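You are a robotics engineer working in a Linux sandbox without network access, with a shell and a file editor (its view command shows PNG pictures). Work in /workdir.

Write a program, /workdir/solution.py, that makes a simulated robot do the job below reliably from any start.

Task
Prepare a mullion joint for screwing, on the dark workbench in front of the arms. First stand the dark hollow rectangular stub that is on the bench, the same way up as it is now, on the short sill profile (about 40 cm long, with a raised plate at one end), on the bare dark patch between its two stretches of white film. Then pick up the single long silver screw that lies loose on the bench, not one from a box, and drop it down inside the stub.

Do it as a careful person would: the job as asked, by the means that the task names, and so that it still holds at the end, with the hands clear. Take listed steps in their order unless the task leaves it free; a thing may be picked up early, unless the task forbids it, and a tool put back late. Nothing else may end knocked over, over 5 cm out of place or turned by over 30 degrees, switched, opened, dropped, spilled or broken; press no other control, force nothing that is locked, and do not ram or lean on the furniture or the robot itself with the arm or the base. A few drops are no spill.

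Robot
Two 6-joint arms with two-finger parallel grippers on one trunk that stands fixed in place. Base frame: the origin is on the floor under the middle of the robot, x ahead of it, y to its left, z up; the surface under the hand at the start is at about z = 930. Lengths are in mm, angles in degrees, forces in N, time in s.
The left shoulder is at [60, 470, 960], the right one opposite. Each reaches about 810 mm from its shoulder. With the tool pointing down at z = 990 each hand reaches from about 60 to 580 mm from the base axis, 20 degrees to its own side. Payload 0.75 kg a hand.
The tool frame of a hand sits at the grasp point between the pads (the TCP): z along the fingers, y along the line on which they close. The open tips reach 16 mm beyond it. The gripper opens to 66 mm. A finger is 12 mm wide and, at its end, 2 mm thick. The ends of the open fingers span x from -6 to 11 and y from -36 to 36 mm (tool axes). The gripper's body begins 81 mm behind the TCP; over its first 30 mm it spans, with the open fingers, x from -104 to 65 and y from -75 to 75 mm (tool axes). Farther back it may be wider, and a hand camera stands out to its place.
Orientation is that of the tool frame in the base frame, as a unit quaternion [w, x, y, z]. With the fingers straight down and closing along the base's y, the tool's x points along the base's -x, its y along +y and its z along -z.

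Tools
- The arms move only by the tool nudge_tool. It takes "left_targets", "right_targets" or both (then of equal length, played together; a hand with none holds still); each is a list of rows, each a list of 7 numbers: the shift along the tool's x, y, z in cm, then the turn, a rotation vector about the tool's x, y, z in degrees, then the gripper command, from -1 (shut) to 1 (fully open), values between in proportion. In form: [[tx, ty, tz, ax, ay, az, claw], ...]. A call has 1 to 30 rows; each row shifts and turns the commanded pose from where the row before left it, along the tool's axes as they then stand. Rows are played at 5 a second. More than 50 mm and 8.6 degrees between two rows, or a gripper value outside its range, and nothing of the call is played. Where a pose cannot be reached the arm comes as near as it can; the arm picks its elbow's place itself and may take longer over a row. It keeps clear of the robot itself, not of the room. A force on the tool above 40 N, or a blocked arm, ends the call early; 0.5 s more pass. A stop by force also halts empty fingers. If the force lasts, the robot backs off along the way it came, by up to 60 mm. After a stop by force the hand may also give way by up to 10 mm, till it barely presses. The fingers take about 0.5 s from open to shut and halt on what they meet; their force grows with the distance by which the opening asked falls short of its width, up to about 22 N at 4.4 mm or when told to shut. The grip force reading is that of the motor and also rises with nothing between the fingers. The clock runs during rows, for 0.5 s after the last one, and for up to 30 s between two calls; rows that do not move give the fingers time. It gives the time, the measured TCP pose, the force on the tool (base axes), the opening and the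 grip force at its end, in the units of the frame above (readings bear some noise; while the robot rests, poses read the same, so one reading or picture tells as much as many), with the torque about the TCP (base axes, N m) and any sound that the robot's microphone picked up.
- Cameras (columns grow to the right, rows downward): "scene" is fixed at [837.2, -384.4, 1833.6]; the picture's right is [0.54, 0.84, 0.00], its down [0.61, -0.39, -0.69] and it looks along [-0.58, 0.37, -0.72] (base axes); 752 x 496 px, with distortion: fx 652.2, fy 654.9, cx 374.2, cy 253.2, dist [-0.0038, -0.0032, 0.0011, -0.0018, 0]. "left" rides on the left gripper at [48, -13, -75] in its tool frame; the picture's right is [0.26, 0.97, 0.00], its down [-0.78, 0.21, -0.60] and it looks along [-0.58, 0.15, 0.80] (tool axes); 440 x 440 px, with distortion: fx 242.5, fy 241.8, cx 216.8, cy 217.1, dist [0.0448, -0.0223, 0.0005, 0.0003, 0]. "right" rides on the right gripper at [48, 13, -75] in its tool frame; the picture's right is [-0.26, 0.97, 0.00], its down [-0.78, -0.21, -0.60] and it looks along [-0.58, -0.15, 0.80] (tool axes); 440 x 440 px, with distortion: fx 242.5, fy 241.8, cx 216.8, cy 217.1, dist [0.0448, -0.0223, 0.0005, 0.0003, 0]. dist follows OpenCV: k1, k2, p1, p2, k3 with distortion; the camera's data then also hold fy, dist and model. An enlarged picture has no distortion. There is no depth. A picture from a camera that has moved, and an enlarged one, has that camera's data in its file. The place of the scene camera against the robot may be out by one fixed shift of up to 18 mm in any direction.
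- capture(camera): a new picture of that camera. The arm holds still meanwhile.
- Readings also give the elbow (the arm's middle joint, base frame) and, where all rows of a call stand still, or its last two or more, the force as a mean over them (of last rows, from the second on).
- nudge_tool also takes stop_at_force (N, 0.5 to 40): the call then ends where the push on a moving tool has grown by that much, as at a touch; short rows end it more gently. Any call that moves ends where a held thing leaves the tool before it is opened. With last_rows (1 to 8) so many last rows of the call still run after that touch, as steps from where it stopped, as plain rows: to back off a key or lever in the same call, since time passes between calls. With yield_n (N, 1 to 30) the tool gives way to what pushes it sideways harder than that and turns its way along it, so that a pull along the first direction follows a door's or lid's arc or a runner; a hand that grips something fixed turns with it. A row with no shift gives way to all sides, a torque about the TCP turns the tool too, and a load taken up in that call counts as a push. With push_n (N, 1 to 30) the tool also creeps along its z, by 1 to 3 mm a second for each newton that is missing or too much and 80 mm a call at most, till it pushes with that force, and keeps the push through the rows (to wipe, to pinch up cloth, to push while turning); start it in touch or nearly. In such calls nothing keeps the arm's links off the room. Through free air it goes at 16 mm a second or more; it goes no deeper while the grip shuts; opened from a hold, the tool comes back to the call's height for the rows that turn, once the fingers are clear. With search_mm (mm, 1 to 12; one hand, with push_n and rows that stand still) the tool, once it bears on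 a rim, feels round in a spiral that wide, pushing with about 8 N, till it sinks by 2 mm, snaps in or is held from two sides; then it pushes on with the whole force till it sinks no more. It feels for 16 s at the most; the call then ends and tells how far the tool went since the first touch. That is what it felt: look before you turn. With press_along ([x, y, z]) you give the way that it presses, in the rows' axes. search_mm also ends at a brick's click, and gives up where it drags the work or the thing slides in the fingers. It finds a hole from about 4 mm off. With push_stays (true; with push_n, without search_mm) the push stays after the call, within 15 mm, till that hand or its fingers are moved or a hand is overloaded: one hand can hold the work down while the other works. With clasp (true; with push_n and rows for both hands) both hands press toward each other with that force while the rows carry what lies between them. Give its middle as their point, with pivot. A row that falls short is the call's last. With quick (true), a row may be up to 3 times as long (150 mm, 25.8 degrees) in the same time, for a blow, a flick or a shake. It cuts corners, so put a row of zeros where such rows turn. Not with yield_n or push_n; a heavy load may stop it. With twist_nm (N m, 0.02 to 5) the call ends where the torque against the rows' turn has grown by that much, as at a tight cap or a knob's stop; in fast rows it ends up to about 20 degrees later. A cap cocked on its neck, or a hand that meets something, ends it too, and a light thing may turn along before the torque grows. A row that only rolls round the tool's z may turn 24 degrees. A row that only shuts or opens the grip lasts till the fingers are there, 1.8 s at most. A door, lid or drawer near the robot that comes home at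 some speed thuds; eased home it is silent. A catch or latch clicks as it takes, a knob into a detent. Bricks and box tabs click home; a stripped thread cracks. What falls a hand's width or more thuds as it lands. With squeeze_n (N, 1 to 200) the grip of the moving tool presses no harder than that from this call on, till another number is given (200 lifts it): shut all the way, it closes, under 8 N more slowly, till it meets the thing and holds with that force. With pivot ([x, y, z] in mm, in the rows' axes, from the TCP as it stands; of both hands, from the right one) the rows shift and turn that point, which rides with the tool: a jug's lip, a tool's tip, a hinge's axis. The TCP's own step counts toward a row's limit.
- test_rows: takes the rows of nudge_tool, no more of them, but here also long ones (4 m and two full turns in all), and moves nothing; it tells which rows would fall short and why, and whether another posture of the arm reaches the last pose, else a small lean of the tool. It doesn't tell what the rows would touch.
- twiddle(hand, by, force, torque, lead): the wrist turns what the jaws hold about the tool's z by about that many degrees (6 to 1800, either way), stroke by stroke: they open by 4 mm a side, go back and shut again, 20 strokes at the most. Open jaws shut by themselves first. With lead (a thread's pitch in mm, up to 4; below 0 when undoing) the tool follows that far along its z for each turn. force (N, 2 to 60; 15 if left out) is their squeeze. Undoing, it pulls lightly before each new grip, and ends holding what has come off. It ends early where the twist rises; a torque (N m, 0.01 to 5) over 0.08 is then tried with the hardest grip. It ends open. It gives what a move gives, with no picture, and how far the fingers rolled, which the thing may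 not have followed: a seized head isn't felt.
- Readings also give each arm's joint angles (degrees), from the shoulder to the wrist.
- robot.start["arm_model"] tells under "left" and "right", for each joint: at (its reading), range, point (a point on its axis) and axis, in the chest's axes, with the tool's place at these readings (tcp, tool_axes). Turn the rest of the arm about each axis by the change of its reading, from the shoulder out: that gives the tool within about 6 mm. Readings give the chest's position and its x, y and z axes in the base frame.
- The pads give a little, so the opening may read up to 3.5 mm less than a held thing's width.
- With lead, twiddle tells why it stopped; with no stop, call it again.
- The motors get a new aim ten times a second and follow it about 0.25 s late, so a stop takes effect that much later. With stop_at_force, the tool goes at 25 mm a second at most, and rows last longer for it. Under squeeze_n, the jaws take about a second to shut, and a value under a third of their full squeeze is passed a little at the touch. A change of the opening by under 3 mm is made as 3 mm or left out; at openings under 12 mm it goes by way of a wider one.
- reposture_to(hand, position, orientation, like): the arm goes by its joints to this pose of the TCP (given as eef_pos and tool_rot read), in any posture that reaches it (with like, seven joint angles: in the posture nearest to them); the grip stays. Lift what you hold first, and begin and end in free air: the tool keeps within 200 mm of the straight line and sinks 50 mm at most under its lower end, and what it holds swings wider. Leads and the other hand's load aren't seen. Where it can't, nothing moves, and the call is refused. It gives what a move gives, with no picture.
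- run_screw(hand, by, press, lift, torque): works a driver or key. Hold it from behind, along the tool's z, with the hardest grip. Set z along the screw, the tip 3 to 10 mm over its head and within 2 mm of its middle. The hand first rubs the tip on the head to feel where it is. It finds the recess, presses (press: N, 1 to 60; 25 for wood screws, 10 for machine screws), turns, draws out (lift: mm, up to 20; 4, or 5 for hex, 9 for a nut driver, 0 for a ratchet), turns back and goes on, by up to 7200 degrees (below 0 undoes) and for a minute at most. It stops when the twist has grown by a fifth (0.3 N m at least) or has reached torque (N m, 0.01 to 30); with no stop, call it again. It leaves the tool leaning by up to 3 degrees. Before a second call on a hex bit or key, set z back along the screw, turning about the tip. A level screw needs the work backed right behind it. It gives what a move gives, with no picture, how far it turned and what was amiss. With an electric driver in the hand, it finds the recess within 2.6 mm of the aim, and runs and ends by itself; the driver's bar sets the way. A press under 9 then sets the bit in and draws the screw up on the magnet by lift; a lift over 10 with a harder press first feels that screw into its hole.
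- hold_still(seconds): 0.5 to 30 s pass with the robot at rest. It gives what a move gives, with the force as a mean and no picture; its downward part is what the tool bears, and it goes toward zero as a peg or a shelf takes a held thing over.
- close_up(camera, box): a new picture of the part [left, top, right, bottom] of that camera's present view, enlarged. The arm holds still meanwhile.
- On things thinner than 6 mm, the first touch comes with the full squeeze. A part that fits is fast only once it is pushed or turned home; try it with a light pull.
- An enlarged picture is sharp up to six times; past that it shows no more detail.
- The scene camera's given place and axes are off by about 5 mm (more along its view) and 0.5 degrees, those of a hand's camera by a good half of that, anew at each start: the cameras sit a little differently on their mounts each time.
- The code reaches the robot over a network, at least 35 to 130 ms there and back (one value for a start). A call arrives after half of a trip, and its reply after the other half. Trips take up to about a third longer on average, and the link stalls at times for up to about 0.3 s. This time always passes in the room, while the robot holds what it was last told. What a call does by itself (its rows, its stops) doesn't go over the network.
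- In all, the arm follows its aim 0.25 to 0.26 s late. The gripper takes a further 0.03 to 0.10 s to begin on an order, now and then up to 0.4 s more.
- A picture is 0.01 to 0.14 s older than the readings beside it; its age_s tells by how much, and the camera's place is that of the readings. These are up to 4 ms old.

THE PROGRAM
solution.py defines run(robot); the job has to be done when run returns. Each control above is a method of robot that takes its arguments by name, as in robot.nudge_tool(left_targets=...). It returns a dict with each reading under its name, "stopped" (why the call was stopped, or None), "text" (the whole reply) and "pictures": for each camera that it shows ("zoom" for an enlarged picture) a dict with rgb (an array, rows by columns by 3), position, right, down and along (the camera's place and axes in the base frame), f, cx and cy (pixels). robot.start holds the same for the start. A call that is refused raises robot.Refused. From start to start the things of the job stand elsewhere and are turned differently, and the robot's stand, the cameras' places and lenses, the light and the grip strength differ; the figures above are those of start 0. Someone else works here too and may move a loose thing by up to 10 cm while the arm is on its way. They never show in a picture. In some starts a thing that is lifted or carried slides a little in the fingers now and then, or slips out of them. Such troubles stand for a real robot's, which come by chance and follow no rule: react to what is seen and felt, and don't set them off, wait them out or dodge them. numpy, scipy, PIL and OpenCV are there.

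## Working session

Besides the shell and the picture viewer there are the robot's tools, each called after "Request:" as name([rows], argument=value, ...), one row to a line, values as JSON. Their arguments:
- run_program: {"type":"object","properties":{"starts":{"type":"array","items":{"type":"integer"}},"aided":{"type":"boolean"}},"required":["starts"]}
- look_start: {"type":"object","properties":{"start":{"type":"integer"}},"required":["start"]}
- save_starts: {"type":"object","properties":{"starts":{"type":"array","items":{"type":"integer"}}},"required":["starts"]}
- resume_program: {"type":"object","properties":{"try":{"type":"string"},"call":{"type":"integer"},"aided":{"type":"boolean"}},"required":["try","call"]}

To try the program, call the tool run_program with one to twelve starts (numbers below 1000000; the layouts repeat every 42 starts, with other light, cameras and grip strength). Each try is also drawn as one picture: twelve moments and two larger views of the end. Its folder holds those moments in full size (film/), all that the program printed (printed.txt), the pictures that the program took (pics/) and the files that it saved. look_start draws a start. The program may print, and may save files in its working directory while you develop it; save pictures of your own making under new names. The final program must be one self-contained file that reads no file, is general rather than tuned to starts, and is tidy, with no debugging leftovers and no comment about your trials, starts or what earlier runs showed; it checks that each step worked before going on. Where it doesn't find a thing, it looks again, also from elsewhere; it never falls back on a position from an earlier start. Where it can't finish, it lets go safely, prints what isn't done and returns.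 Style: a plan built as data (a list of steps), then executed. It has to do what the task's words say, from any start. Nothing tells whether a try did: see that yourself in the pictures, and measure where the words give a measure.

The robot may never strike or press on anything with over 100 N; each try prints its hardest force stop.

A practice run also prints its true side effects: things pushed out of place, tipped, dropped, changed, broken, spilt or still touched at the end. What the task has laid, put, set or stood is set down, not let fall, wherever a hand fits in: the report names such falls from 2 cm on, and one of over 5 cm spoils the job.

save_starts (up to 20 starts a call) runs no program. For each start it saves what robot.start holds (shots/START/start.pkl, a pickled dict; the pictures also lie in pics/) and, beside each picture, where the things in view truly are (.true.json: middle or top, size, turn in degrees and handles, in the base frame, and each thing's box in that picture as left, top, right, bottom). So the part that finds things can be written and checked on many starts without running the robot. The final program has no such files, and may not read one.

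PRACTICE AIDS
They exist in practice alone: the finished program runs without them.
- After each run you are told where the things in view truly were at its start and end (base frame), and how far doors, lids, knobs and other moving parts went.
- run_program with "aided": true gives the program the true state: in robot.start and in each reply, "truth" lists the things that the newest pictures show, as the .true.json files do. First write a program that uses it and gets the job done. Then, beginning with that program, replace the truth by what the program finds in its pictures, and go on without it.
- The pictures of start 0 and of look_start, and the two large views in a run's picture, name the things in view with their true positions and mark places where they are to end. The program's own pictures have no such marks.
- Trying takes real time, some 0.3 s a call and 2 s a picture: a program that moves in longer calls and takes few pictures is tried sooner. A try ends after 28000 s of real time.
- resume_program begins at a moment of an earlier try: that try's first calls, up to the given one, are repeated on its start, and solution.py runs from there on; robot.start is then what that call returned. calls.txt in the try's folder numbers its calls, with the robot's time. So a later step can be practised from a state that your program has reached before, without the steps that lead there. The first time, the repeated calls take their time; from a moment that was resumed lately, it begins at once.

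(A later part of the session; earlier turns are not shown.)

View /workdir/runs/032_start305/film.png

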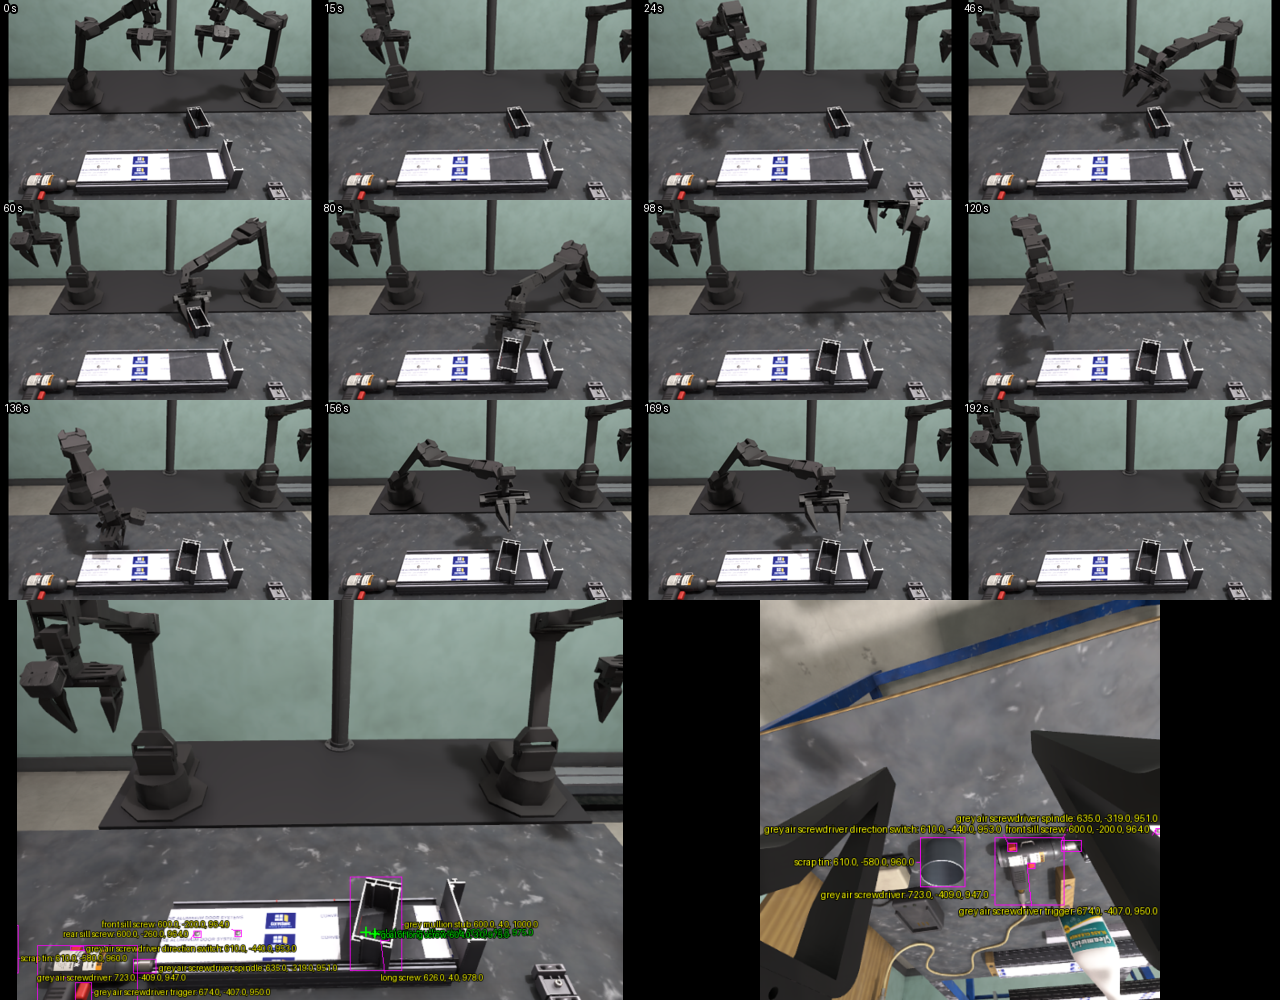

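```bash
cd /workdir && cp -r src src_032 && cat src/b_view.py src/c_find.py
```

```text
# ---------------------------------------------------------------- pictures


def camera_pose(picture):
    axes = np.array([picture["right"], picture["down"], picture["along"]], float).T
    return pose(picture["position"], Rotation.from_matrix(axes).as_matrix())


def blur(image, sigma):
    return cv2.GaussianBlur(image, (0, 0), sigma)


def lookup(image, pixels):
    """Bilinear samples of an image at an array of pixels; 0 outside it."""
    if pixels.ndim == 2:
        return lookup(image, pixels[None])[0]
    grid = np.clip(pixels, -9999, 9999).astype(np.float32)
    return cv2.remap(image, grid[..., 0], grid[..., 1], cv2.INTER_LINEAR)


class View:
    """An undistorted picture, where it was taken from, and which pixels are usable."""

    def __init__(self, camera, picture):
        self.camera = camera
        self.pose = self.told = camera_pose(picture)
        self.focal = np.array([picture["f"], picture.get("fy", picture["f"])], float)
        self.centre = np.array([picture["cx"], picture["cy"]], float)
        rgb = blur(np.asarray(picture["rgb"], np.float32), 0.6)
        self.clear = np.ones(rgb.shape[:2], np.float32)
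        if picture.get("dist") is not None:
            lens = np.diag([*self.focal, 1.0])
            lens[:2, 2] = self.centre
            maps = cv2.initUndistortRectifyMap(lens, np.array(picture["dist"], float), None, lens,
                                               self.clear.shape[::-1], cv2.CV_32FC1)
            rgb = cv2.remap(rgb, *maps, cv2.INTER_CUBIC, borderMode=cv2.BORDER_REPLICATE)
            self.clear = cv2.remap(self.clear, *maps, cv2.INTER_NEAREST)
        self.gray = rgb.mean(axis=2)
        self.redness = (rgb[..., 0] - rgb[..., 1:].max(axis=2)) / (np.abs(rgb[..., 0]) + 30)

    def project(self, points):
        local = (np.asarray(points, float) - self.pose[:3, 3]) @ self.pose[:3, :3]
        return local[..., :2] / np.maximum(local[..., 2:], 1e-3) * self.focal + self.centre

    def scale(self, point):
        """Pixels to the mm at that point."""
        return self.focal[0] / length(self.pose[:3, 3] - point)

    def sees(self, points):
        return lookup(self.clear, self.project(points)) > 0.99

    def within(self, frame):
        """This view with its pose given in another frame."""
        view = copy(self)
        view.pose = inverse(frame) @ self.pose
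        return view

    def without(self, shapes):
        """This view with the outlines of convex sets of points marked as unusable."""
        view = copy(self)
        view.clear = self.clear.copy()
        for points in shapes:
            ahead = points[(points - self.pose[:3, 3]) @ self.pose[:3, 2] > 5]
            if len(ahead) >= 3:
                hull = cv2.convexHull(np.clip(self.project(ahead), -9999, 9999).astype(np.int32))
                cv2.fillConvexPoly(view.clear, hull, 0)
                cv2.polylines(view.clear, [hull], True, 0, 5)
        return view

    def from_above(self, image, area, z, step):
        """The level plane at z inside area (x0, y0, x1, y1): columns along x, rows along y."""
        x, y = np.meshgrid(np.arange(area[0], area[2], step), np.arange(area[1], area[3], step))
        pixels = self.project(np.stack([x, y, np.full(x.shape, z)], axis=-1))
        return lookup(image, pixels), lookup(self.clear, pixels) > 0.99


Sighting = namedtuple("Sighting", "relative noise seen agrees")


class Outline:
    """Points along a thing's straight edges.

    A line is (start, end, across, width). With a width it is a bright stripe; with none
    it is a step that gets brighter in the direction `across`.
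    """

    def __init__(self, lines, spacing):
        rows = []
        for number, (start, end, across, width) in enumerate(lines):
            start, end = np.array(start, float), np.array(end, float)
            count = max(2, round(length(end - start) / spacing))
            for share in (np.arange(count) + 0.5) / count:
                rows.append([*(start + share * (end - start)),
                             *((end - start) / length(end - start)), *across, width, number])
        rows = np.array(rows)
        self.points, self.along, self.across = rows[:, 0:3], rows[:, 3:6], rows[:, 6:9]
        self.width, self.line = rows[:, 9], rows[:, 10].astype(int)

    def pixels(self, view, where, shift=0):
        return view.project(apply(where, self.points + shift))

    def measure(self, view, where, reach):
        """Per point: the edge's normal in the picture, how far off it was found, and its contrast."""
        pixels = self.pixels(view, where)
        along = self.pixels(view, where, self.along) - pixels
        normal = along[:, ::-1] * (1, -1) / (length(along, axis=1, keepdims=True) + 1e-9)
        scale = np.sum((self.pixels(view, where, self.across) - pixels) * normal, axis=1)
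        normal *= np.where(scale < 0, -1, 1)[:, None]
        half = np.where(self.width > 0, np.maximum(np.abs(scale) * self.width / 2, 1.1), 0)[:, None]
        offsets = np.linspace(-reach, reach, 1 + 2 * int(min(4 * reach, 20 + reach)))

        def profile(image, shift):
            return lookup(image, pixels[:, None] + (offsets + shift)[..., None] * normal[:, None])

        rise = np.maximum(profile(view.gray, 1 - half) - profile(view.gray, -1 - half), 0)
        fall = np.maximum(profile(view.gray, half - 1) - profile(view.gray, half + 1), 0)
        response = np.where(half > 0, np.sqrt(rise * fall), rise)
        usable = np.minimum(profile(view.clear, -1 - half), profile(view.clear, half + 1)) > 0.99
        best = np.argmax(response * usable * (1 - 0.5 * (offsets / reach) ** 2), axis=1)
        contrast = response[np.arange(len(best)), best]
        return normal, offsets[best], np.where(usable[:, len(offsets) // 2], contrast, np.nan)

    def slope(self, view, place, numbers, normal):
        return slope_of(lambda n: np.sum(self.pixels(view, place(n)) * normal, axis=1), numbers)

    def fit(self, view, place, numbers, reach):
        """Adjusts the numbers of place(numbers) -> pose, each about 1 in size, to the picture."""
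        for reach in [*np.geomspace(max(reach, 2), 2, 8), 2, 2]:
            normal, offset, contrast = self.measure(view, place(numbers), reach)
            contrast = np.nan_to_num(contrast)
            if np.count_nonzero(contrast) < 12:
                break
            weight = np.minimum(contrast / np.median(contrast[contrast > 0]), 1) ** 2
            slope, change = self.slope(view, place, numbers, normal), np.zeros(len(numbers))
            for scale in (reach, 0.5 * reach, 0.25 * reach):
                trust = weight / (1 + ((offset - slope @ change) / scale) ** 2) ** 2 / (0.1 + scale ** 2)
                change = np.linalg.solve((slope.T * trust) @ slope + np.eye(len(numbers)),
                                         (slope.T * trust) @ offset - numbers)
            numbers = numbers + change
        return numbers

    def sighting(self, view, where, least_contrast):
        """Which points are in view, which lie on their edges, and how well they fix the pose."""
        normal, offset, contrast = self.measure(view, where, 3)
        agrees = (np.abs(offset) <= 1) & (np.nan_to_num(contrast) > least_contrast)
        slope = self.slope(view, lambda n: where @ motion(n), np.zeros(6), normal)[agrees]
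        relative = inverse(view.pose) @ where
        depth = np.r_[0.004 * inverse(relative)[:3, 3], 0, 0, 0]
        noise = (inverse(slope.T @ slope / 2 + 1e-4 * np.eye(6))
                 + np.diag([0.5, 0.5, 0.5, 0.2, 0.2, 0.2]) ** 2 + np.outer(depth, depth))
        return Sighting(relative, noise, ~np.isnan(contrast), agrees)

    def sight(self, view, guess, doubt):
        """The best sighting near a guessed pose whose error has the covariance `doubt`."""
        root = np.linalg.cholesky(doubt)

        def place(numbers):
            return guess @ motion(root @ numbers)

        normal = self.measure(view, guess, 1)[0]
        spread = np.median(length(self.slope(view, place, np.zeros(6), normal), axis=1))
        fits = [self.fit(view, place, np.zeros(6), min(share * spread, 60)) for share in (2.5, 1.2, 0.4)]
        return max((self.sighting(view, place(numbers), 12) for numbers in fits), key=support)


def support(sighting):
    return sighting.agrees.sum() - 0.25 * sighting.seen.sum()


def agreement(sighting):
    return sighting.agrees.sum() / max(sighting.seen.sum(), 1)


# ---------------------------------------------------------------- the things of the job

BENCH = 930.0
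SILL_TOP = BENCH + 45
WORK_AREA = (200, -520, 850, 620)

# The sill's frame lies on top, amid the bare patch, with x toward the plate.
PATCH = (59.5, 48.0)
FILM_SPANS = ((-321.0, -PATCH[0]), (PATCH[0], 97.0))
SILL_BOX = ((-322, -63, -45), (135, 63, 0))
PLATE_BOX = ((97, -63, 0), (135, 63, 52))
# The bench between the sill and its front edge: along the sill, and away from it.
NEAR_BENCH = (-600, 50, 600, 285)

# The stub's frame lies amid its upper cut face, with x along it.
STUB_HEIGHT, STUB_WIDTH = 50.0, 54.0
STUB_BOX = ((-58.5, -27, -STUB_HEIGHT), (58.5, 27, 0))
BORE_BOX = ((-48, -24, -2 * STUB_HEIGHT), (44, 24, STUB_HEIGHT))
# How far it can slide down between the fingers and still be held.
MOST_SLIDE = 33.0

# A stub on its side or upside down is a thing of its own. Its frame lies amid the upper face, with y
# toward the side that it has to be rolled onto.
STUB_STATES = {"stub", "fallen stub"}
FALLEN_BOX = ((-58.5, -STUB_HEIGHT / 2, -STUB_WIDTH), (58.5, STUB_HEIGHT / 2, 0))
# Each long wall has a red mark round the edge of its foot.
MARK_LENGTH, MARK_OFFSET, MARK_REDNESS = 41.0, 22.0, 0.18

# The screw's frame lies amid its shaft, with x along it.
SCREW_LENGTH, SCREW_WIDTH, SCREW_LEVEL = 54.0, 4.8, 3.5
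SCREW_BOX = ((-27, -4.5, -SCREW_LEVEL), (27, 4.5, 4.5))
# The floor inside the stub, at the height of a screw that lies on it.
BORE_FLOOR = np.array([[(x, y, SCREW_LEVEL - STUB_HEIGHT) for x in range(-42, 39)] for y in range(-21, 22)])


def stripe(x0, y0, x1, y1, width):
    return (x0, y0, 0), (x1, y1, 0), (0, 1, 0) if y0 == y1 else (1, 0, 0), width


def border(x0, y0, x1, y1, brighter):
    return (x0, y0, 0), (x1, y1, 0), (*brighter, 0), 0


# The first three lines are end walls.
RIM = Outline([stripe(-51.9, -10, -51.9, 10, 2.3), stripe(48.1, -9, 48.1, 9, 2.3),
               stripe(57.6, -26, 57.6, 26, 2.8)]
              + [line for s in (1, -1) for line in (
                  stripe(-58, 25.8 * s, 50, 25.8 * s, 2.3), stripe(-58.1, 15.3 * s, -58.1, 23.4 * s, 2.0),
                  stripe(-51.9, 18.3 * s, -51.9, 23.4 * s, 2.3), stripe(48.1, 18.3 * s, 48.1, 23.4 * s, 2.3))],
              2.0)

# The first three lines run across the sill: the two ends of the bare patch, and the film's far end.
FILM = Outline([border(x, -46, x, 46, (side, 0))
                for x, side in ((-PATCH[0], -1), (PATCH[0], 1), (FILM_SPANS[0][0], 1))]
               + [border(x0 + 2, PATCH[1] * s, x1 - 2, PATCH[1] * s, (0, -s))
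                  for x0, x1 in FILM_SPANS for s in (1, -1)], 4.0)


def area_round(point, radius):
    return point[0] - radius, point[1] - radius, point[0] + radius, point[1] + radius


def best_matches(feature, template, yaws, area, z, step, count):
    """The level poses at which a square template, drawn along x, best fits a view from above."""
    middle = ((len(template) - 1) / 2,) * 2
    scores = np.array([cv2.filter2D(
        feature.astype(np.float32), -1,
        cv2.warpAffine(template.astype(np.float32), cv2.getRotationMatrix2D(middle, -yaw, 1), template.shape),
        borderType=cv2.BORDER_CONSTANT) for yaw in yaws])
    score, found = scores.max(axis=0), []
    while len(found) < count and score.max() > 0:
        row, column = np.unravel_index(np.argmax(score), score.shape)
        found.append(flat_pose(area[0] + column * step, area[1] + row * step, z,
                               yaws[np.argmax(scores[:, row, column])]))
        cv2.circle(score, (int(column), int(row)), int(22 / step), 0, -1)
    return found


def stub_guesses(view, area, z, yaws=range(0, 180, 6)):
    """Places that show thin bright lines laid out like the stub's cut face."""
    size = 2 * int(1.5 + 4 * view.focal[0] / max(view.pose[2, 3] - z, 60)) + 1
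    thin = cv2.morphologyEx(view.gray, cv2.MORPH_TOPHAT, np.ones((size, size), np.uint8))
    lines, clear = view.from_above(np.clip(thin / 70, 0, 1), area, z, 1)
    template = np.zeros((81, 81))
    for x, y, _ in np.vstack([RIM.points, -RIM.points]):
        template[round(40 + y / 2), round(40 + x / 2)] = 1
    return best_matches(blur(lines * clear, 0.8)[::2, ::2], blur(template, 1.2) - blur(template, 4),
                        yaws, area, z, 2, 3)


def leaning_stub_guesses(view, near_side):
    """The same for a stub with one end up on the sill's edge, given a frame on that side of the sill."""
    slopes = [near_side @ pose((0, SILL_BOX[1][1], SILL_TOP - BENCH), turn((-tilt, 0, 0))) for tilt in (25, 45, 65)]
    return [slope @ guess for slope in slopes
            for guess in stub_guesses(view.within(slope), (-400, -100, 400, 120), STUB_HEIGHT, range(42, 139, 6))]


def both_ways(guesses):
    return guesses + [guess @ flat_pose(0, 0, 0, 180) for guess in guesses]


def fallen_stubs_in(view, area):
    """(score, pose) of red marks like the one at the stub's foot, by how dark the slot at the wall's end is."""
    top = BENCH + STUB_WIDTH
    redness, clear = view.from_above(view.redness, area, top, 1)
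    x, y = np.meshgrid(np.arange(-66, 67), np.arange(-18, 19))
    found = []
    red = np.uint8((redness > MARK_REDNESS) & clear)
    for blob in cv2.findContours(red, cv2.RETR_EXTERNAL, cv2.CHAIN_APPROX_SIMPLE)[0]:
        middle, size, yaw = cv2.minAreaRect(blob)
        if -5 < max(size) - MARK_LENGTH < 9 and min(size) < 14:
            for mark in both_ways([flat_pose(*np.add(area[:2], middle), top, yaw + 90 * (size[0] < size[1]))]):
                where = mark @ pose((0, -MARK_OFFSET, 0))
                shade = np.log(np.abs(lookup(view.gray, view.project(apply(where, np.dstack([x, y, 0 * x]))))) + 15)
                dips = np.median(np.minimum(shade[:, :-10], shade[:, 10:]) - shade[:, 5:-5], axis=0)
                found.append((max(*dips[:16], *dips[-16:]), where))
    return found


def sill_guesses(view, area, z):
    """Places that show a long and a short bright stretch with a dark one between them."""
    gray, clear = view.from_above(view.gray, area, z, 3)
    if not clear.any():
        return []
    bright = (np.clip(gray / (np.median(gray[clear]) + 1) - 1, 0, 0.7) - 0.3) * clear
    x, y = np.meshgrid(*[np.arange(-360, 361, 6)] * 2)
    within = np.abs(y) < PATCH[1]
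    template = -0.6 * ((np.abs(y) < PATCH[1] + 30) & (x > -350) & (x < 125))
    template[within & (np.abs(x) < PATCH[0])] = -1.5
    for (x0, x1), weight in zip(FILM_SPANS, (1, 2.5)):
        template[within & (x > x0) & (x < x1)] = weight
    guesses = best_matches(blur(bright, 0.8)[::2, ::2], template, range(0, 360, 5), area, z, 6, 3)
    return guesses + [guess @ flat_pose(sum(FILM_SPANS[0]), 0, 0, 180) for guess in guesses]


def steepness(sighting):
    """The sine of the angle from which the camera looks onto the sighted face."""
    camera = inverse(sighting.relative)[:3, 3]
    return camera[2] / length(camera)


def shows_rim(sighting):
    return steepness(sighting) > 0.2 and sighting.seen.mean() > 0.4 and agreement(sighting) > 0.8


def shows_rim_squarely(sighting):
    """Whether it shows the rim from in front and with an end wall, unlike the rails along the sill."""
    return shows_rim(sighting) and steepness(sighting) > 0.5 and sighting.agrees[RIM.line < 3].sum() >= 8


def shows_most_of_rim(sighting):
    """Whether it shows enough to keep track of the rim, which fades where the film lies behind it."""
    return shows_rim(sighting) or (steepness(sighting) > 0.5 and agreement(sighting) > 0.55
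                                   and sighting.agrees[RIM.line < 3].sum() >= 16)


def shows_foot(view, sighting):
    """Whether the cut face that was sighted is the one with the red marks."""
    marks = [(x, y, 0) for x, y in product(range(-15, 16, 3), (-25.8, 25.8))]
    return lookup(view.redness, view.project(apply(view.pose @ sighting.relative, marks))).mean() > MARK_REDNESS


def shows_film(sighting):
    return sighting.agrees.sum() > 45 and agreement(sighting) > 0.85


def film_ends_in(sighting):
    return {end for end in (0, 1, 2) if sighting.agrees[FILM.line == end].sum() >= 7}


def shows_patch(sighting):
    return shows_film(sighting) and film_ends_in(sighting) >= {0, 1}


def shows_two_ends(sighting):
    """Whether it fixes the sill's place, provided that it is known which way round the sill lies."""
    return shows_film(sighting) and len(film_ends_in(sighting)) >= 2


def screws_in(view, area, z):
    """(score, pose) of lone bars of sharp, fine texture that are as long as the screw."""
    scale = view.scale(((area[0] + area[2]) / 2, (area[1] + area[3]) / 2, z))
    shade = np.log(np.maximum(view.gray, 0) + 15)
    fine = np.abs(blur(shade, max(0.3, 0.3 * scale)) - blur(shade, max(1.0, 1.5 * scale)))
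    rough, clear = view.from_above(blur(fine, max(0.5, 0.8 * scale)), area, z, 1)
    if not clear.any():
        return []
    rough = np.clip((rough - 2 * np.median(rough[clear]) - 0.035) / 0.05, 0, 1) * clear
    along, across = np.meshgrid(np.arange(-42, 43), np.arange(-42, 43))
    shaft = (np.abs(along) <= 22) & (np.abs(across) <= 2)
    flanks = (np.abs(along) <= 26) & (np.abs(np.abs(across) - 11) <= 2)
    ends = (np.abs(np.abs(along) - 38) <= 3) & (np.abs(across) <= 3)
    near = (np.abs(along) <= 35) & (np.abs(across) <= 7)
    template = shaft / shaft.sum() - flanks / flanks.sum() - ends / ends.sum()

    def cut_out(image, where):
        points = apply(where, np.stack([along, across, 0 * along], axis=-1))
        return lookup(image.astype(np.float32), points[..., :2] - area[:2])

    found = []
    for where in best_matches(rough[::2, ::2], template[::2, ::2], range(0, 180, 6), area, z, 2, 4):
        for _ in range(3):
            weight = (cut_out(rough, where) * near) ** 2 + 1e-9
            tilt, offset = np.polyfit(along[near], across[near], 1, w=np.sqrt(weight[near]))
            filled = np.minimum(weight.sum(axis=0) / 2, 1)
            where = where @ flat_pose(np.average(along[0], weights=filled), offset, 0,
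                                      np.degrees(np.arctan(tilt)))
        texture = cut_out(rough + 0.3 * ~clear, where)
        thirds = np.array_split(texture[shaft].reshape(5, -1).mean(axis=0), 3)
        score = min(third.mean() for third in thirds) - texture[flanks].mean() - texture[ends].mean()
        if abs(filled.sum() - SCREW_LENGTH - 2) < 10:
            found.append((score, where))
    return sorted(found, key=lambda entry: -entry[0])


def floor_in_sight(camera):
    """Which points of the floor inside the stub a hand's camera sees from a pose in the stub's frame."""
    rays = camera[:3, 3] - BORE_FLOOR
    at_rim = BORE_FLOOR - rays * BORE_FLOOR[..., 2:] / rays[..., 2:]
    local = apply(inverse(camera), BORE_FLOOR)
    return (box_distance(at_rim, *BORE_BOX) < -2) & (np.abs(local[..., :2]).max(axis=-1) < 0.9 * local[..., 2])


def shows_screw_inside(view):
    """Whether something thin and bright lies on that plain dark floor, given a view in the stub's frame."""
    clear = floor_in_sight(view.pose) & view.sees(BORE_FLOOR)
    shade = np.log(np.maximum(lookup(view.gray, view.project(BORE_FLOOR)), 0) + 15)
    thin = cv2.morphologyEx(np.where(clear, shade, shade.max()), cv2.MORPH_TOPHAT, np.ones((9, 9), np.uint8))
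    return np.count_nonzero(clear & (thin > 0.4)) > 15
```

```bash
cd /workdir && cat src/d_kin.py src/e_arm.py
```

```text
# ---------------------------------------------------------------- the hand and its reach

DOWN = np.diag([-1.0, 1.0, -1.0])
WIDE_OPEN = 66.0

# A finger's cuts from its tip to its slide: z, least x, most x, thickness.
FINGER = np.array([(16.5, -3, 7, 2.5), (6, -6, 11, 5), (-10, -13, 16, 11), (-30, -21, 24, 17),
                   (-50, -27, 31, 24), (-75, -25, 25, 24)], float)
HAND_BODY = np.vstack([box_points((-32, -76, -105), (32, 76, -75), 26),
                       box_points((35, -30, -105), (66, 30, -68), 20),
                       box_points((-104, -24, -135), (-50, 24, -95), 30)])

# The dark outline of the open fingers, as a hand's camera sees it.
FINGER_EDGES = Outline([line for s in (1, -1) for line in (
    ((5.5, 33.8 * s, 16.5), (-2.0, 33.8 * s, 16.5), (0, -s, 1), 0),
    ((-3.0, 33.8 * s, 16.5), (-16.3, 37.4 * s, -21.4), (-1, -0.5 * s, 0), 0),
    ((7.0, 35.7 * s, 16.5), (12.5, 48.4 * s, -11.4), (1, 0, 0.3), 0))], 1.5)


def facing(yaw, lean=0.0, roll=0.0):
    """Tool axes: fingers down, then rolled sideways and leant toward the heading `yaw`."""
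    return turn((0, 0, yaw)) @ turn((0, -lean, 0)) @ turn((roll, 0, 0)) @ DOWN


def angles_of(tool):
    return Rotation.from_matrix(tool[:3, :3] @ DOWN).as_euler("ZYX", degrees=True) * (1, -1, 1)


def finger_points(opening, side, margin=0):
    """Points on one finger in the tool frame."""
    depths = np.r_[FINGER[0, 0] + margin, np.arange(10, -76, -8.5)]
    low, high, thick = (np.interp(-depths, -FINGER[:, 0], FINGER[:, k]) for k in (1, 2, 3))
    return np.array([(x, side * (opening / 2 + y), z) for z, x0, x1, y1 in zip(depths, low, high, thick)
                     for x in (x0 - margin, (x0 + x1) / 2, x1 + margin) for y in (-margin, y1 + margin)])


def hand_points(opening):
    return np.vstack([finger_points(opening, 1), finger_points(opening, -1), HAND_BODY])


class Linkage:
    """The arm's six joints: base, shoulder, elbow, forearm roll, wrist bend and wrist roll."""

    def __init__(self, model, chest):
        points = np.array(model["point"], float)
        self.shoulder = points[1] + chest
        self.upper, self.fore = length(points[3] - points[1]), length(points[5] - points[3])
        self.hand = length(np.array(model["tcp"]) - points[5])

    def heading(self, point):
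        return np.degrees(np.arctan2(point[1] - self.shoulder[1], point[0] - self.shoulder[0]))

    def wrist(self, tool):
        """The wrist's place, from the shoulder."""
        return tool[..., :3, 3] - self.hand * tool[..., :3, 2] - self.shoulder

    def spare(self, tool):
        """How much farther the wrist could still go out."""
        return self.upper + self.fore - length(self.wrist(tool), axis=-1)

    def stretched(self, tool):
        """Whether the upper arm points nearly at the hand."""
        x, y, z = np.moveaxis(tool[..., :3, 3] - self.shoulder, -1, 0)
        return np.degrees(np.arctan2(np.hypot(x, y), z)) - self.joints(tool)[..., 1] < 39

    def never_sinking(self, tools):
        """Joint angles along the poses, raised so that shoulder and elbow only ever turn upward."""
        joints, tools = self.joints(tools), tools.copy()
        joints[:, 1:3] = np.minimum.accumulate(joints[:, 1:3])
        tools[:, :3, 3] += [self.wrist(self.tool(angles)) for angles in joints] - self.wrist(tools)
        return self.joints(tools)

    def tool(self, joints):
        base, shoulder, elbow, roll, bend, spin = joints
        return (pose(self.shoulder, turn((0, 0, base)) @ turn((0, shoulder, 0)))
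                @ pose((0, 0, self.upper), turn((0, elbow, 0)))
                @ pose((0, 0, self.fore), turn((0, 0, roll)) @ turn((0, bend, 0)) @ turn((0, 0, spin)))
                @ pose((0, 0, self.hand)))

    def joints(self, tool):
        """The joint angles for a tool pose, or for each of a stack of them."""
        x, y, z = np.moveaxis(self.wrist(tool), -1, 0)
        cosine = (x * x + y * y + z * z - self.upper ** 2 - self.fore ** 2) / (2 * self.upper * self.fore)
        base, elbow = np.arctan2(y, x), np.arccos(np.clip(cosine, -1, 1))
        shoulder = np.arctan2(np.hypot(x, y), z) - np.arctan2(self.fore * np.sin(elbow),
                                                              self.upper + self.fore * np.cos(elbow))
        side = np.stack([-np.sin(base), np.cos(base), 0 * base], axis=-1)
        out, up = np.sin(shoulder + elbow), np.cos(shoulder + elbow)
        forearm = np.stack([out * np.cos(base), out * np.sin(base), up], axis=-1)
        rest = np.stack([np.cross(side, forearm), side, forearm], axis=-2) @ tool[..., :3, :3]
        return np.degrees(np.stack([base, shoulder, elbow, np.arctan2(rest[..., 1, 2], rest[..., 0, 2]),
                                    np.arccos(np.clip(rest[..., 2, 2], -1, 1)),
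                                    np.arctan2(rest[..., 2, 1], -rest[..., 2, 0])], axis=-1))


# ---------------------------------------------------------------- what is known, and how surely


class Belief:
    """A Kalman filter over all that the pictures measure.

    An arm has the errors of its six joint readings and the shift of its camera. The scene
    camera, the sill and the stub each have the motion from a rough pose to the true one.
    """

    ARM = (1.2, 0.7, 0.8, 3.0, 2.0, 2.5, 3.0, 3.0, 3.5)
    LEVEL, TIPPED = (100, 100, 0, 0, 0, 30), (100, 100, 100, 30, 30, 30)
    SPREADS = {"left": ARM, "right": ARM, "scene": (10, 10, 10, 0.5, 0.5, 0.5), "sill": LEVEL, "stub": LEVEL}
    MOST_SURPRISE = 30

    def __init__(self):
        sizes = [len(spread) for spread in self.SPREADS.values()]
        self.slots = {name: slice(end - size, end) for name, size, end in zip(self.SPREADS, sizes, np.cumsum(sizes))}
        self.mean = np.zeros(sum(sizes))
        self.covariance = np.diag(np.concatenate(list(self.SPREADS.values())) ** 2)

    def parts(self, numbers=None):
        return {name: (self.mean if numbers is None else numbers)[slot] for name, slot in self.slots.items()}

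    def forget(self, name, spread):
        slot = self.slots[name]
        self.mean[slot] = self.covariance[slot, :] = self.covariance[:, slot] = 0
        self.covariance[slot, slot] = np.diag(spread) ** 2

    def doubt(self, function):
        """The covariance of function(parts)."""
        slope = slope_of(lambda numbers: function(self.parts(numbers)), self.mean)
        return slope @ self.covariance @ slope.T

    def learn(self, misfit, noise):
        """Takes in that misfit(parts) is zero but for noise, unless that is too unlikely."""
        mean = self.mean
        for _ in range(2):
            slope = slope_of(lambda numbers: misfit(self.parts(numbers)), mean)
            surprise = misfit(self.parts(mean)) + slope @ (self.mean - mean)
            trust = inverse(slope @ self.covariance @ slope.T + noise)
            gain = self.covariance @ slope.T @ trust
            mean = self.mean - gain @ surprise
        if surprise @ trust @ surprise > self.MOST_SURPRISE:
            return False
        keep = np.eye(len(mean)) - gain @ slope
        self.mean, self.covariance = mean, keep @ self.covariance @ keep.T + gain @ noise @ gain.T
        return True


# ---------------------------------------------------------------- moving an arm


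class Setback(Exception):
    """Something did not go as it should; the step is begun again with a fresh look."""


def backed_off(tool, share=1.0):
    """The pose from which the hand comes in to a tool pose, or a share of the way to it."""
    return raised(tool, 45 * share) @ pose((0, 0, -35 * share))


class Arm:
    """Moves the hand to true poses, allowing for its readings' errors and its joints' friction."""

    LONGEST_ROW = (45.0, 8.0)
    LIMITS = ((-165, -80, 8, -170, 8, -170), (165, 77, 160, 170, 121, 170))
    NO_LOAD = np.empty((0, 3))

    def __init__(self, robot, side, belief):
        self.robot, self.side, self.belief = robot, side, belief
        self.linkage = Linkage(robot.start["arm_model"][side], robot.start["chest position"])
        self.read(robot.start)
        self.mount = inverse(self.reading) @ camera_pose(robot.start["pictures"][side])
        self.aim, self.grip, self.load = self.reading, WIDE_OPEN, self.NO_LOAD
        self.target = self.linkage.joints(self.reading)
        self.way = np.ones(6, int)
        self.learnt_lag = np.zeros((3, 6))
        self.surveyed, self.misses, self.clashes = False, 0, 0

    def read(self, reply):
        w, x, y, z = reply[f"{self.side}_tool_rot"]
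        self.reading = pose(reply[f"{self.side}_eef_pos"], Rotation.from_quat([x, y, z, w]).as_matrix())
        self.opening = reply[f"{self.side}_opening"]

    def tool(self, reading=None, parts=None):
        """Where the hand truly is at a reading."""
        joints = self.linkage.joints(self.reading if reading is None else reading)
        return self.linkage.tool(joints + (parts or self.belief.parts())[self.side][:6])

    def points(self):
        return np.vstack([hand_points(max(self.opening, self.grip)), self.load])

    def strain(self, tools):
        """How awkward each pose is for the joints; infinite where they should not go."""
        spare = self.linkage.spare(tools)
        roll, bend, spin = np.moveaxis(np.abs(self.linkage.joints(tools))[..., 3:], -1, 0)
        tight = 22 / np.maximum(spare, 1)
        cost = 2 * tight + tight ** 3 + (roll / 80) ** 2 + (spin / 100) ** 2 + np.maximum(40 - bend, 0) / 8
        possible = (spare > 7) & (bend > 20) & (bend < 120) & (roll < 150) & (spin < 160)
        return np.where(possible, cost, np.inf)

    def path(self, start, goal, pace):
        """Poses about `pace` apart; the wrist keeps within reach and never rolls past its ends."""
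        def numbers(tool):
            wrist = self.linkage.wrist(tool)
            yaw, lean, roll = angles_of(tool)
            heading = np.degrees(np.arctan2(wrist[1], wrist[0]))
            return np.array([*wrist[:2], tool[2, 3], heading + wrap(yaw - heading), lean, roll])

        first, last = numbers(start), numbers(goal)
        count = max(length(goal[:3, 3] - start[:3, 3]), 5 * length((last - first)[3:])) / pace
        poses, reach = [], self.linkage.upper + self.linkage.fore - 4
        for x, y, z, *angles in np.linspace(first, last, int(count) + 2)[1:]:
            tool = pose((0, 0, z), facing(*angles))
            height = self.linkage.wrist(tool)[2]
            within = min(1, np.sqrt(max(reach ** 2 - height ** 2, 0)) / np.hypot(x, y))
            tool[:2, 3] = self.linkage.shoulder[:2] + within * np.array([x, y]) + self.linkage.hand * tool[:2, 2]
            poses.append(tool)
        return poses

    def over_the_top(self, poses):
        """The path with its far part reshaped: shoulder and elbow turn up together, then down together.

        Where they turn against each other in a stretched arm, their friction reads as a blow.
        """
        poses = np.array([self.tool(), *poses])
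        far = np.flatnonzero(self.linkage.stretched(poses))
        if not len(far):
            return poses[1:]
        first, last = max(far[0] - 1, 0), min(far[-1] + 1, len(poses) - 1)
        top = first + np.argmin(self.linkage.joints(poses[first:last + 1])[:, 2])
        keys = [*self.linkage.never_sinking(poses[[*range(first, top), top, top]]),
                *self.linkage.never_sinking(poses[[*range(last, top, -1), top, top]])[::-1]]
        arc = [self.linkage.tool(joints) for a, b in zip(keys, keys[1:])
               for joints in np.linspace(a, b, 2 + int(np.abs((b - a)[1:3] / (1.2, 2.4)).max()))[1:]]
        return [*poses[1:first + 1], *arc, *poses[last + 1:]]

    def above(self, tool, height):
        """The pose that far over another; for a stretched arm, on the swing of its shoulder."""
        wrist = self.linkage.wrist(tool)
        slant = -0.8 * self.linkage.stretched(tool) * wrist[2] * wrist[:2] / length(wrist[:2]) ** 2
        return pose(height * np.r_[slant, 1]) @ tool

    def lag(self):
        """How far each joint comes to rest from its aim, moving the way it now does."""
        reach = length(self.linkage.wrist(self.linkage.tool(self.target))[:2])
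        sag = np.array([0, 0.0012 * reach, 0.25, 0, 0, 0])
        friction = np.array([0.12, 0.0025 * reach, 0.45, 0.2, 0.2, 0.25])
        return sag - self.way * friction + self.learnt_lag[self.way, range(6)]

    def rows_to(self, aim):
        whole = gap(self.aim, aim)
        count = int(max(length(whole[:3]) / self.LONGEST_ROW[0], length(whole[3:]) / self.LONGEST_ROW[1])) + 1
        stations = [self.aim @ motion(whole * k / count) for k in range(count + 1)]
        self.aim = aim
        return [[*map(float, gap(a, b) / (10, 10, 10, 1, 1, 1)), 2 * self.grip / WIDE_OPEN - 1]
                for a, b in zip(stations, stations[1:])]

    def play(self, rows):
        for first in range(0, len(rows), 30):
            reply = self.robot.nudge_tool(**{f"{self.side}_targets": rows[first:first + 30]})
            self.read(reply)
            if reply["stopped"] or "out of reach" in reply["text"]:
                self.aim, self.target = self.reading, self.linkage.joints(self.reading)
                raise Setback(reply["stopped"] or f"the {self.side} hand could not reach a pose")
        if length(gap(self.aim, self.reading)[:3]) > 70:
            self.aim, self.target = self.reading, self.linkage.joints(self.reading)
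            raise Setback(f"the {self.side} hand did not follow")

    def follow(self, poses, turn_back=True):
        """Plays poses with each joint's aim led ahead by its lag."""
        rows, settled = [], self.target
        for tool in poses:
            self.target = np.clip(self.linkage.joints(tool) - self.belief.parts()[self.side][:6], *self.LIMITS)
            step = self.target - settled
            if self.linkage.stretched(tool):
                step[1:3] = step[1] + step[2] / 2
            moves = turn_back & (np.abs(step) > 0.1)
            self.way = np.where(moves, np.sign(step), self.way).astype(int)
            settled = np.where(moves, self.target, settled)
            rows += self.rows_to(self.linkage.tool(self.target - self.lag()))
        self.play(rows)

    def move(self, poses, within=np.inf):
        """Follows poses through free air, then corrects till the last is met that closely."""
        for _ in range(5):
            self.target = self.linkage.joints(self.reading)
            self.follow(self.over_the_top(poses))
            error = np.clip(self.linkage.joints(self.reading) - self.target, -1.5, 1.5)
            self.learnt_lag += 0.3 * error
            self.learnt_lag[self.way, range(6)] += 0.3 * error
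            poses = poses[-1:]
            if length((self.tool()[:3, 3] - poses[0][:3, 3]) * (1, 1, 0.4)) < within:
                return

    def move_to(self, goal, pace, within=np.inf):
        self.move(self.path(self.tool(), goal, pace), within)

    def touch_down(self, goal):
        """Sinks by small steps till the hand stays behind; tells how far above `goal` that was.

        A touch that comes early has to be the firmer, since a joint may just have stuck.
        """
        height = self.tool()[2, 3] - goal[2, 3]
        for wanted in np.arange(height - 4, -32, -4):
            self.follow([self.above(goal, wanted)])
            before, height = height, self.tool()[2, 3] - goal[2, 3]
            if before - height < 1 and height - wanted > (8 if height < 9 else 12):
                self.follow([self.above(goal, height - 2)], turn_back=False)
                return height
        raise Setback("the hand met nothing on its way down")

    def set_grip(self, opening):
        if opening != self.grip:
            self.grip = opening
            try:
                self.play(self.rows_to(self.aim))
            except Setback:
                # A stop halts the fingers and eases the hand, after which they can finish.
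                self.play(self.rows_to(self.aim))
```

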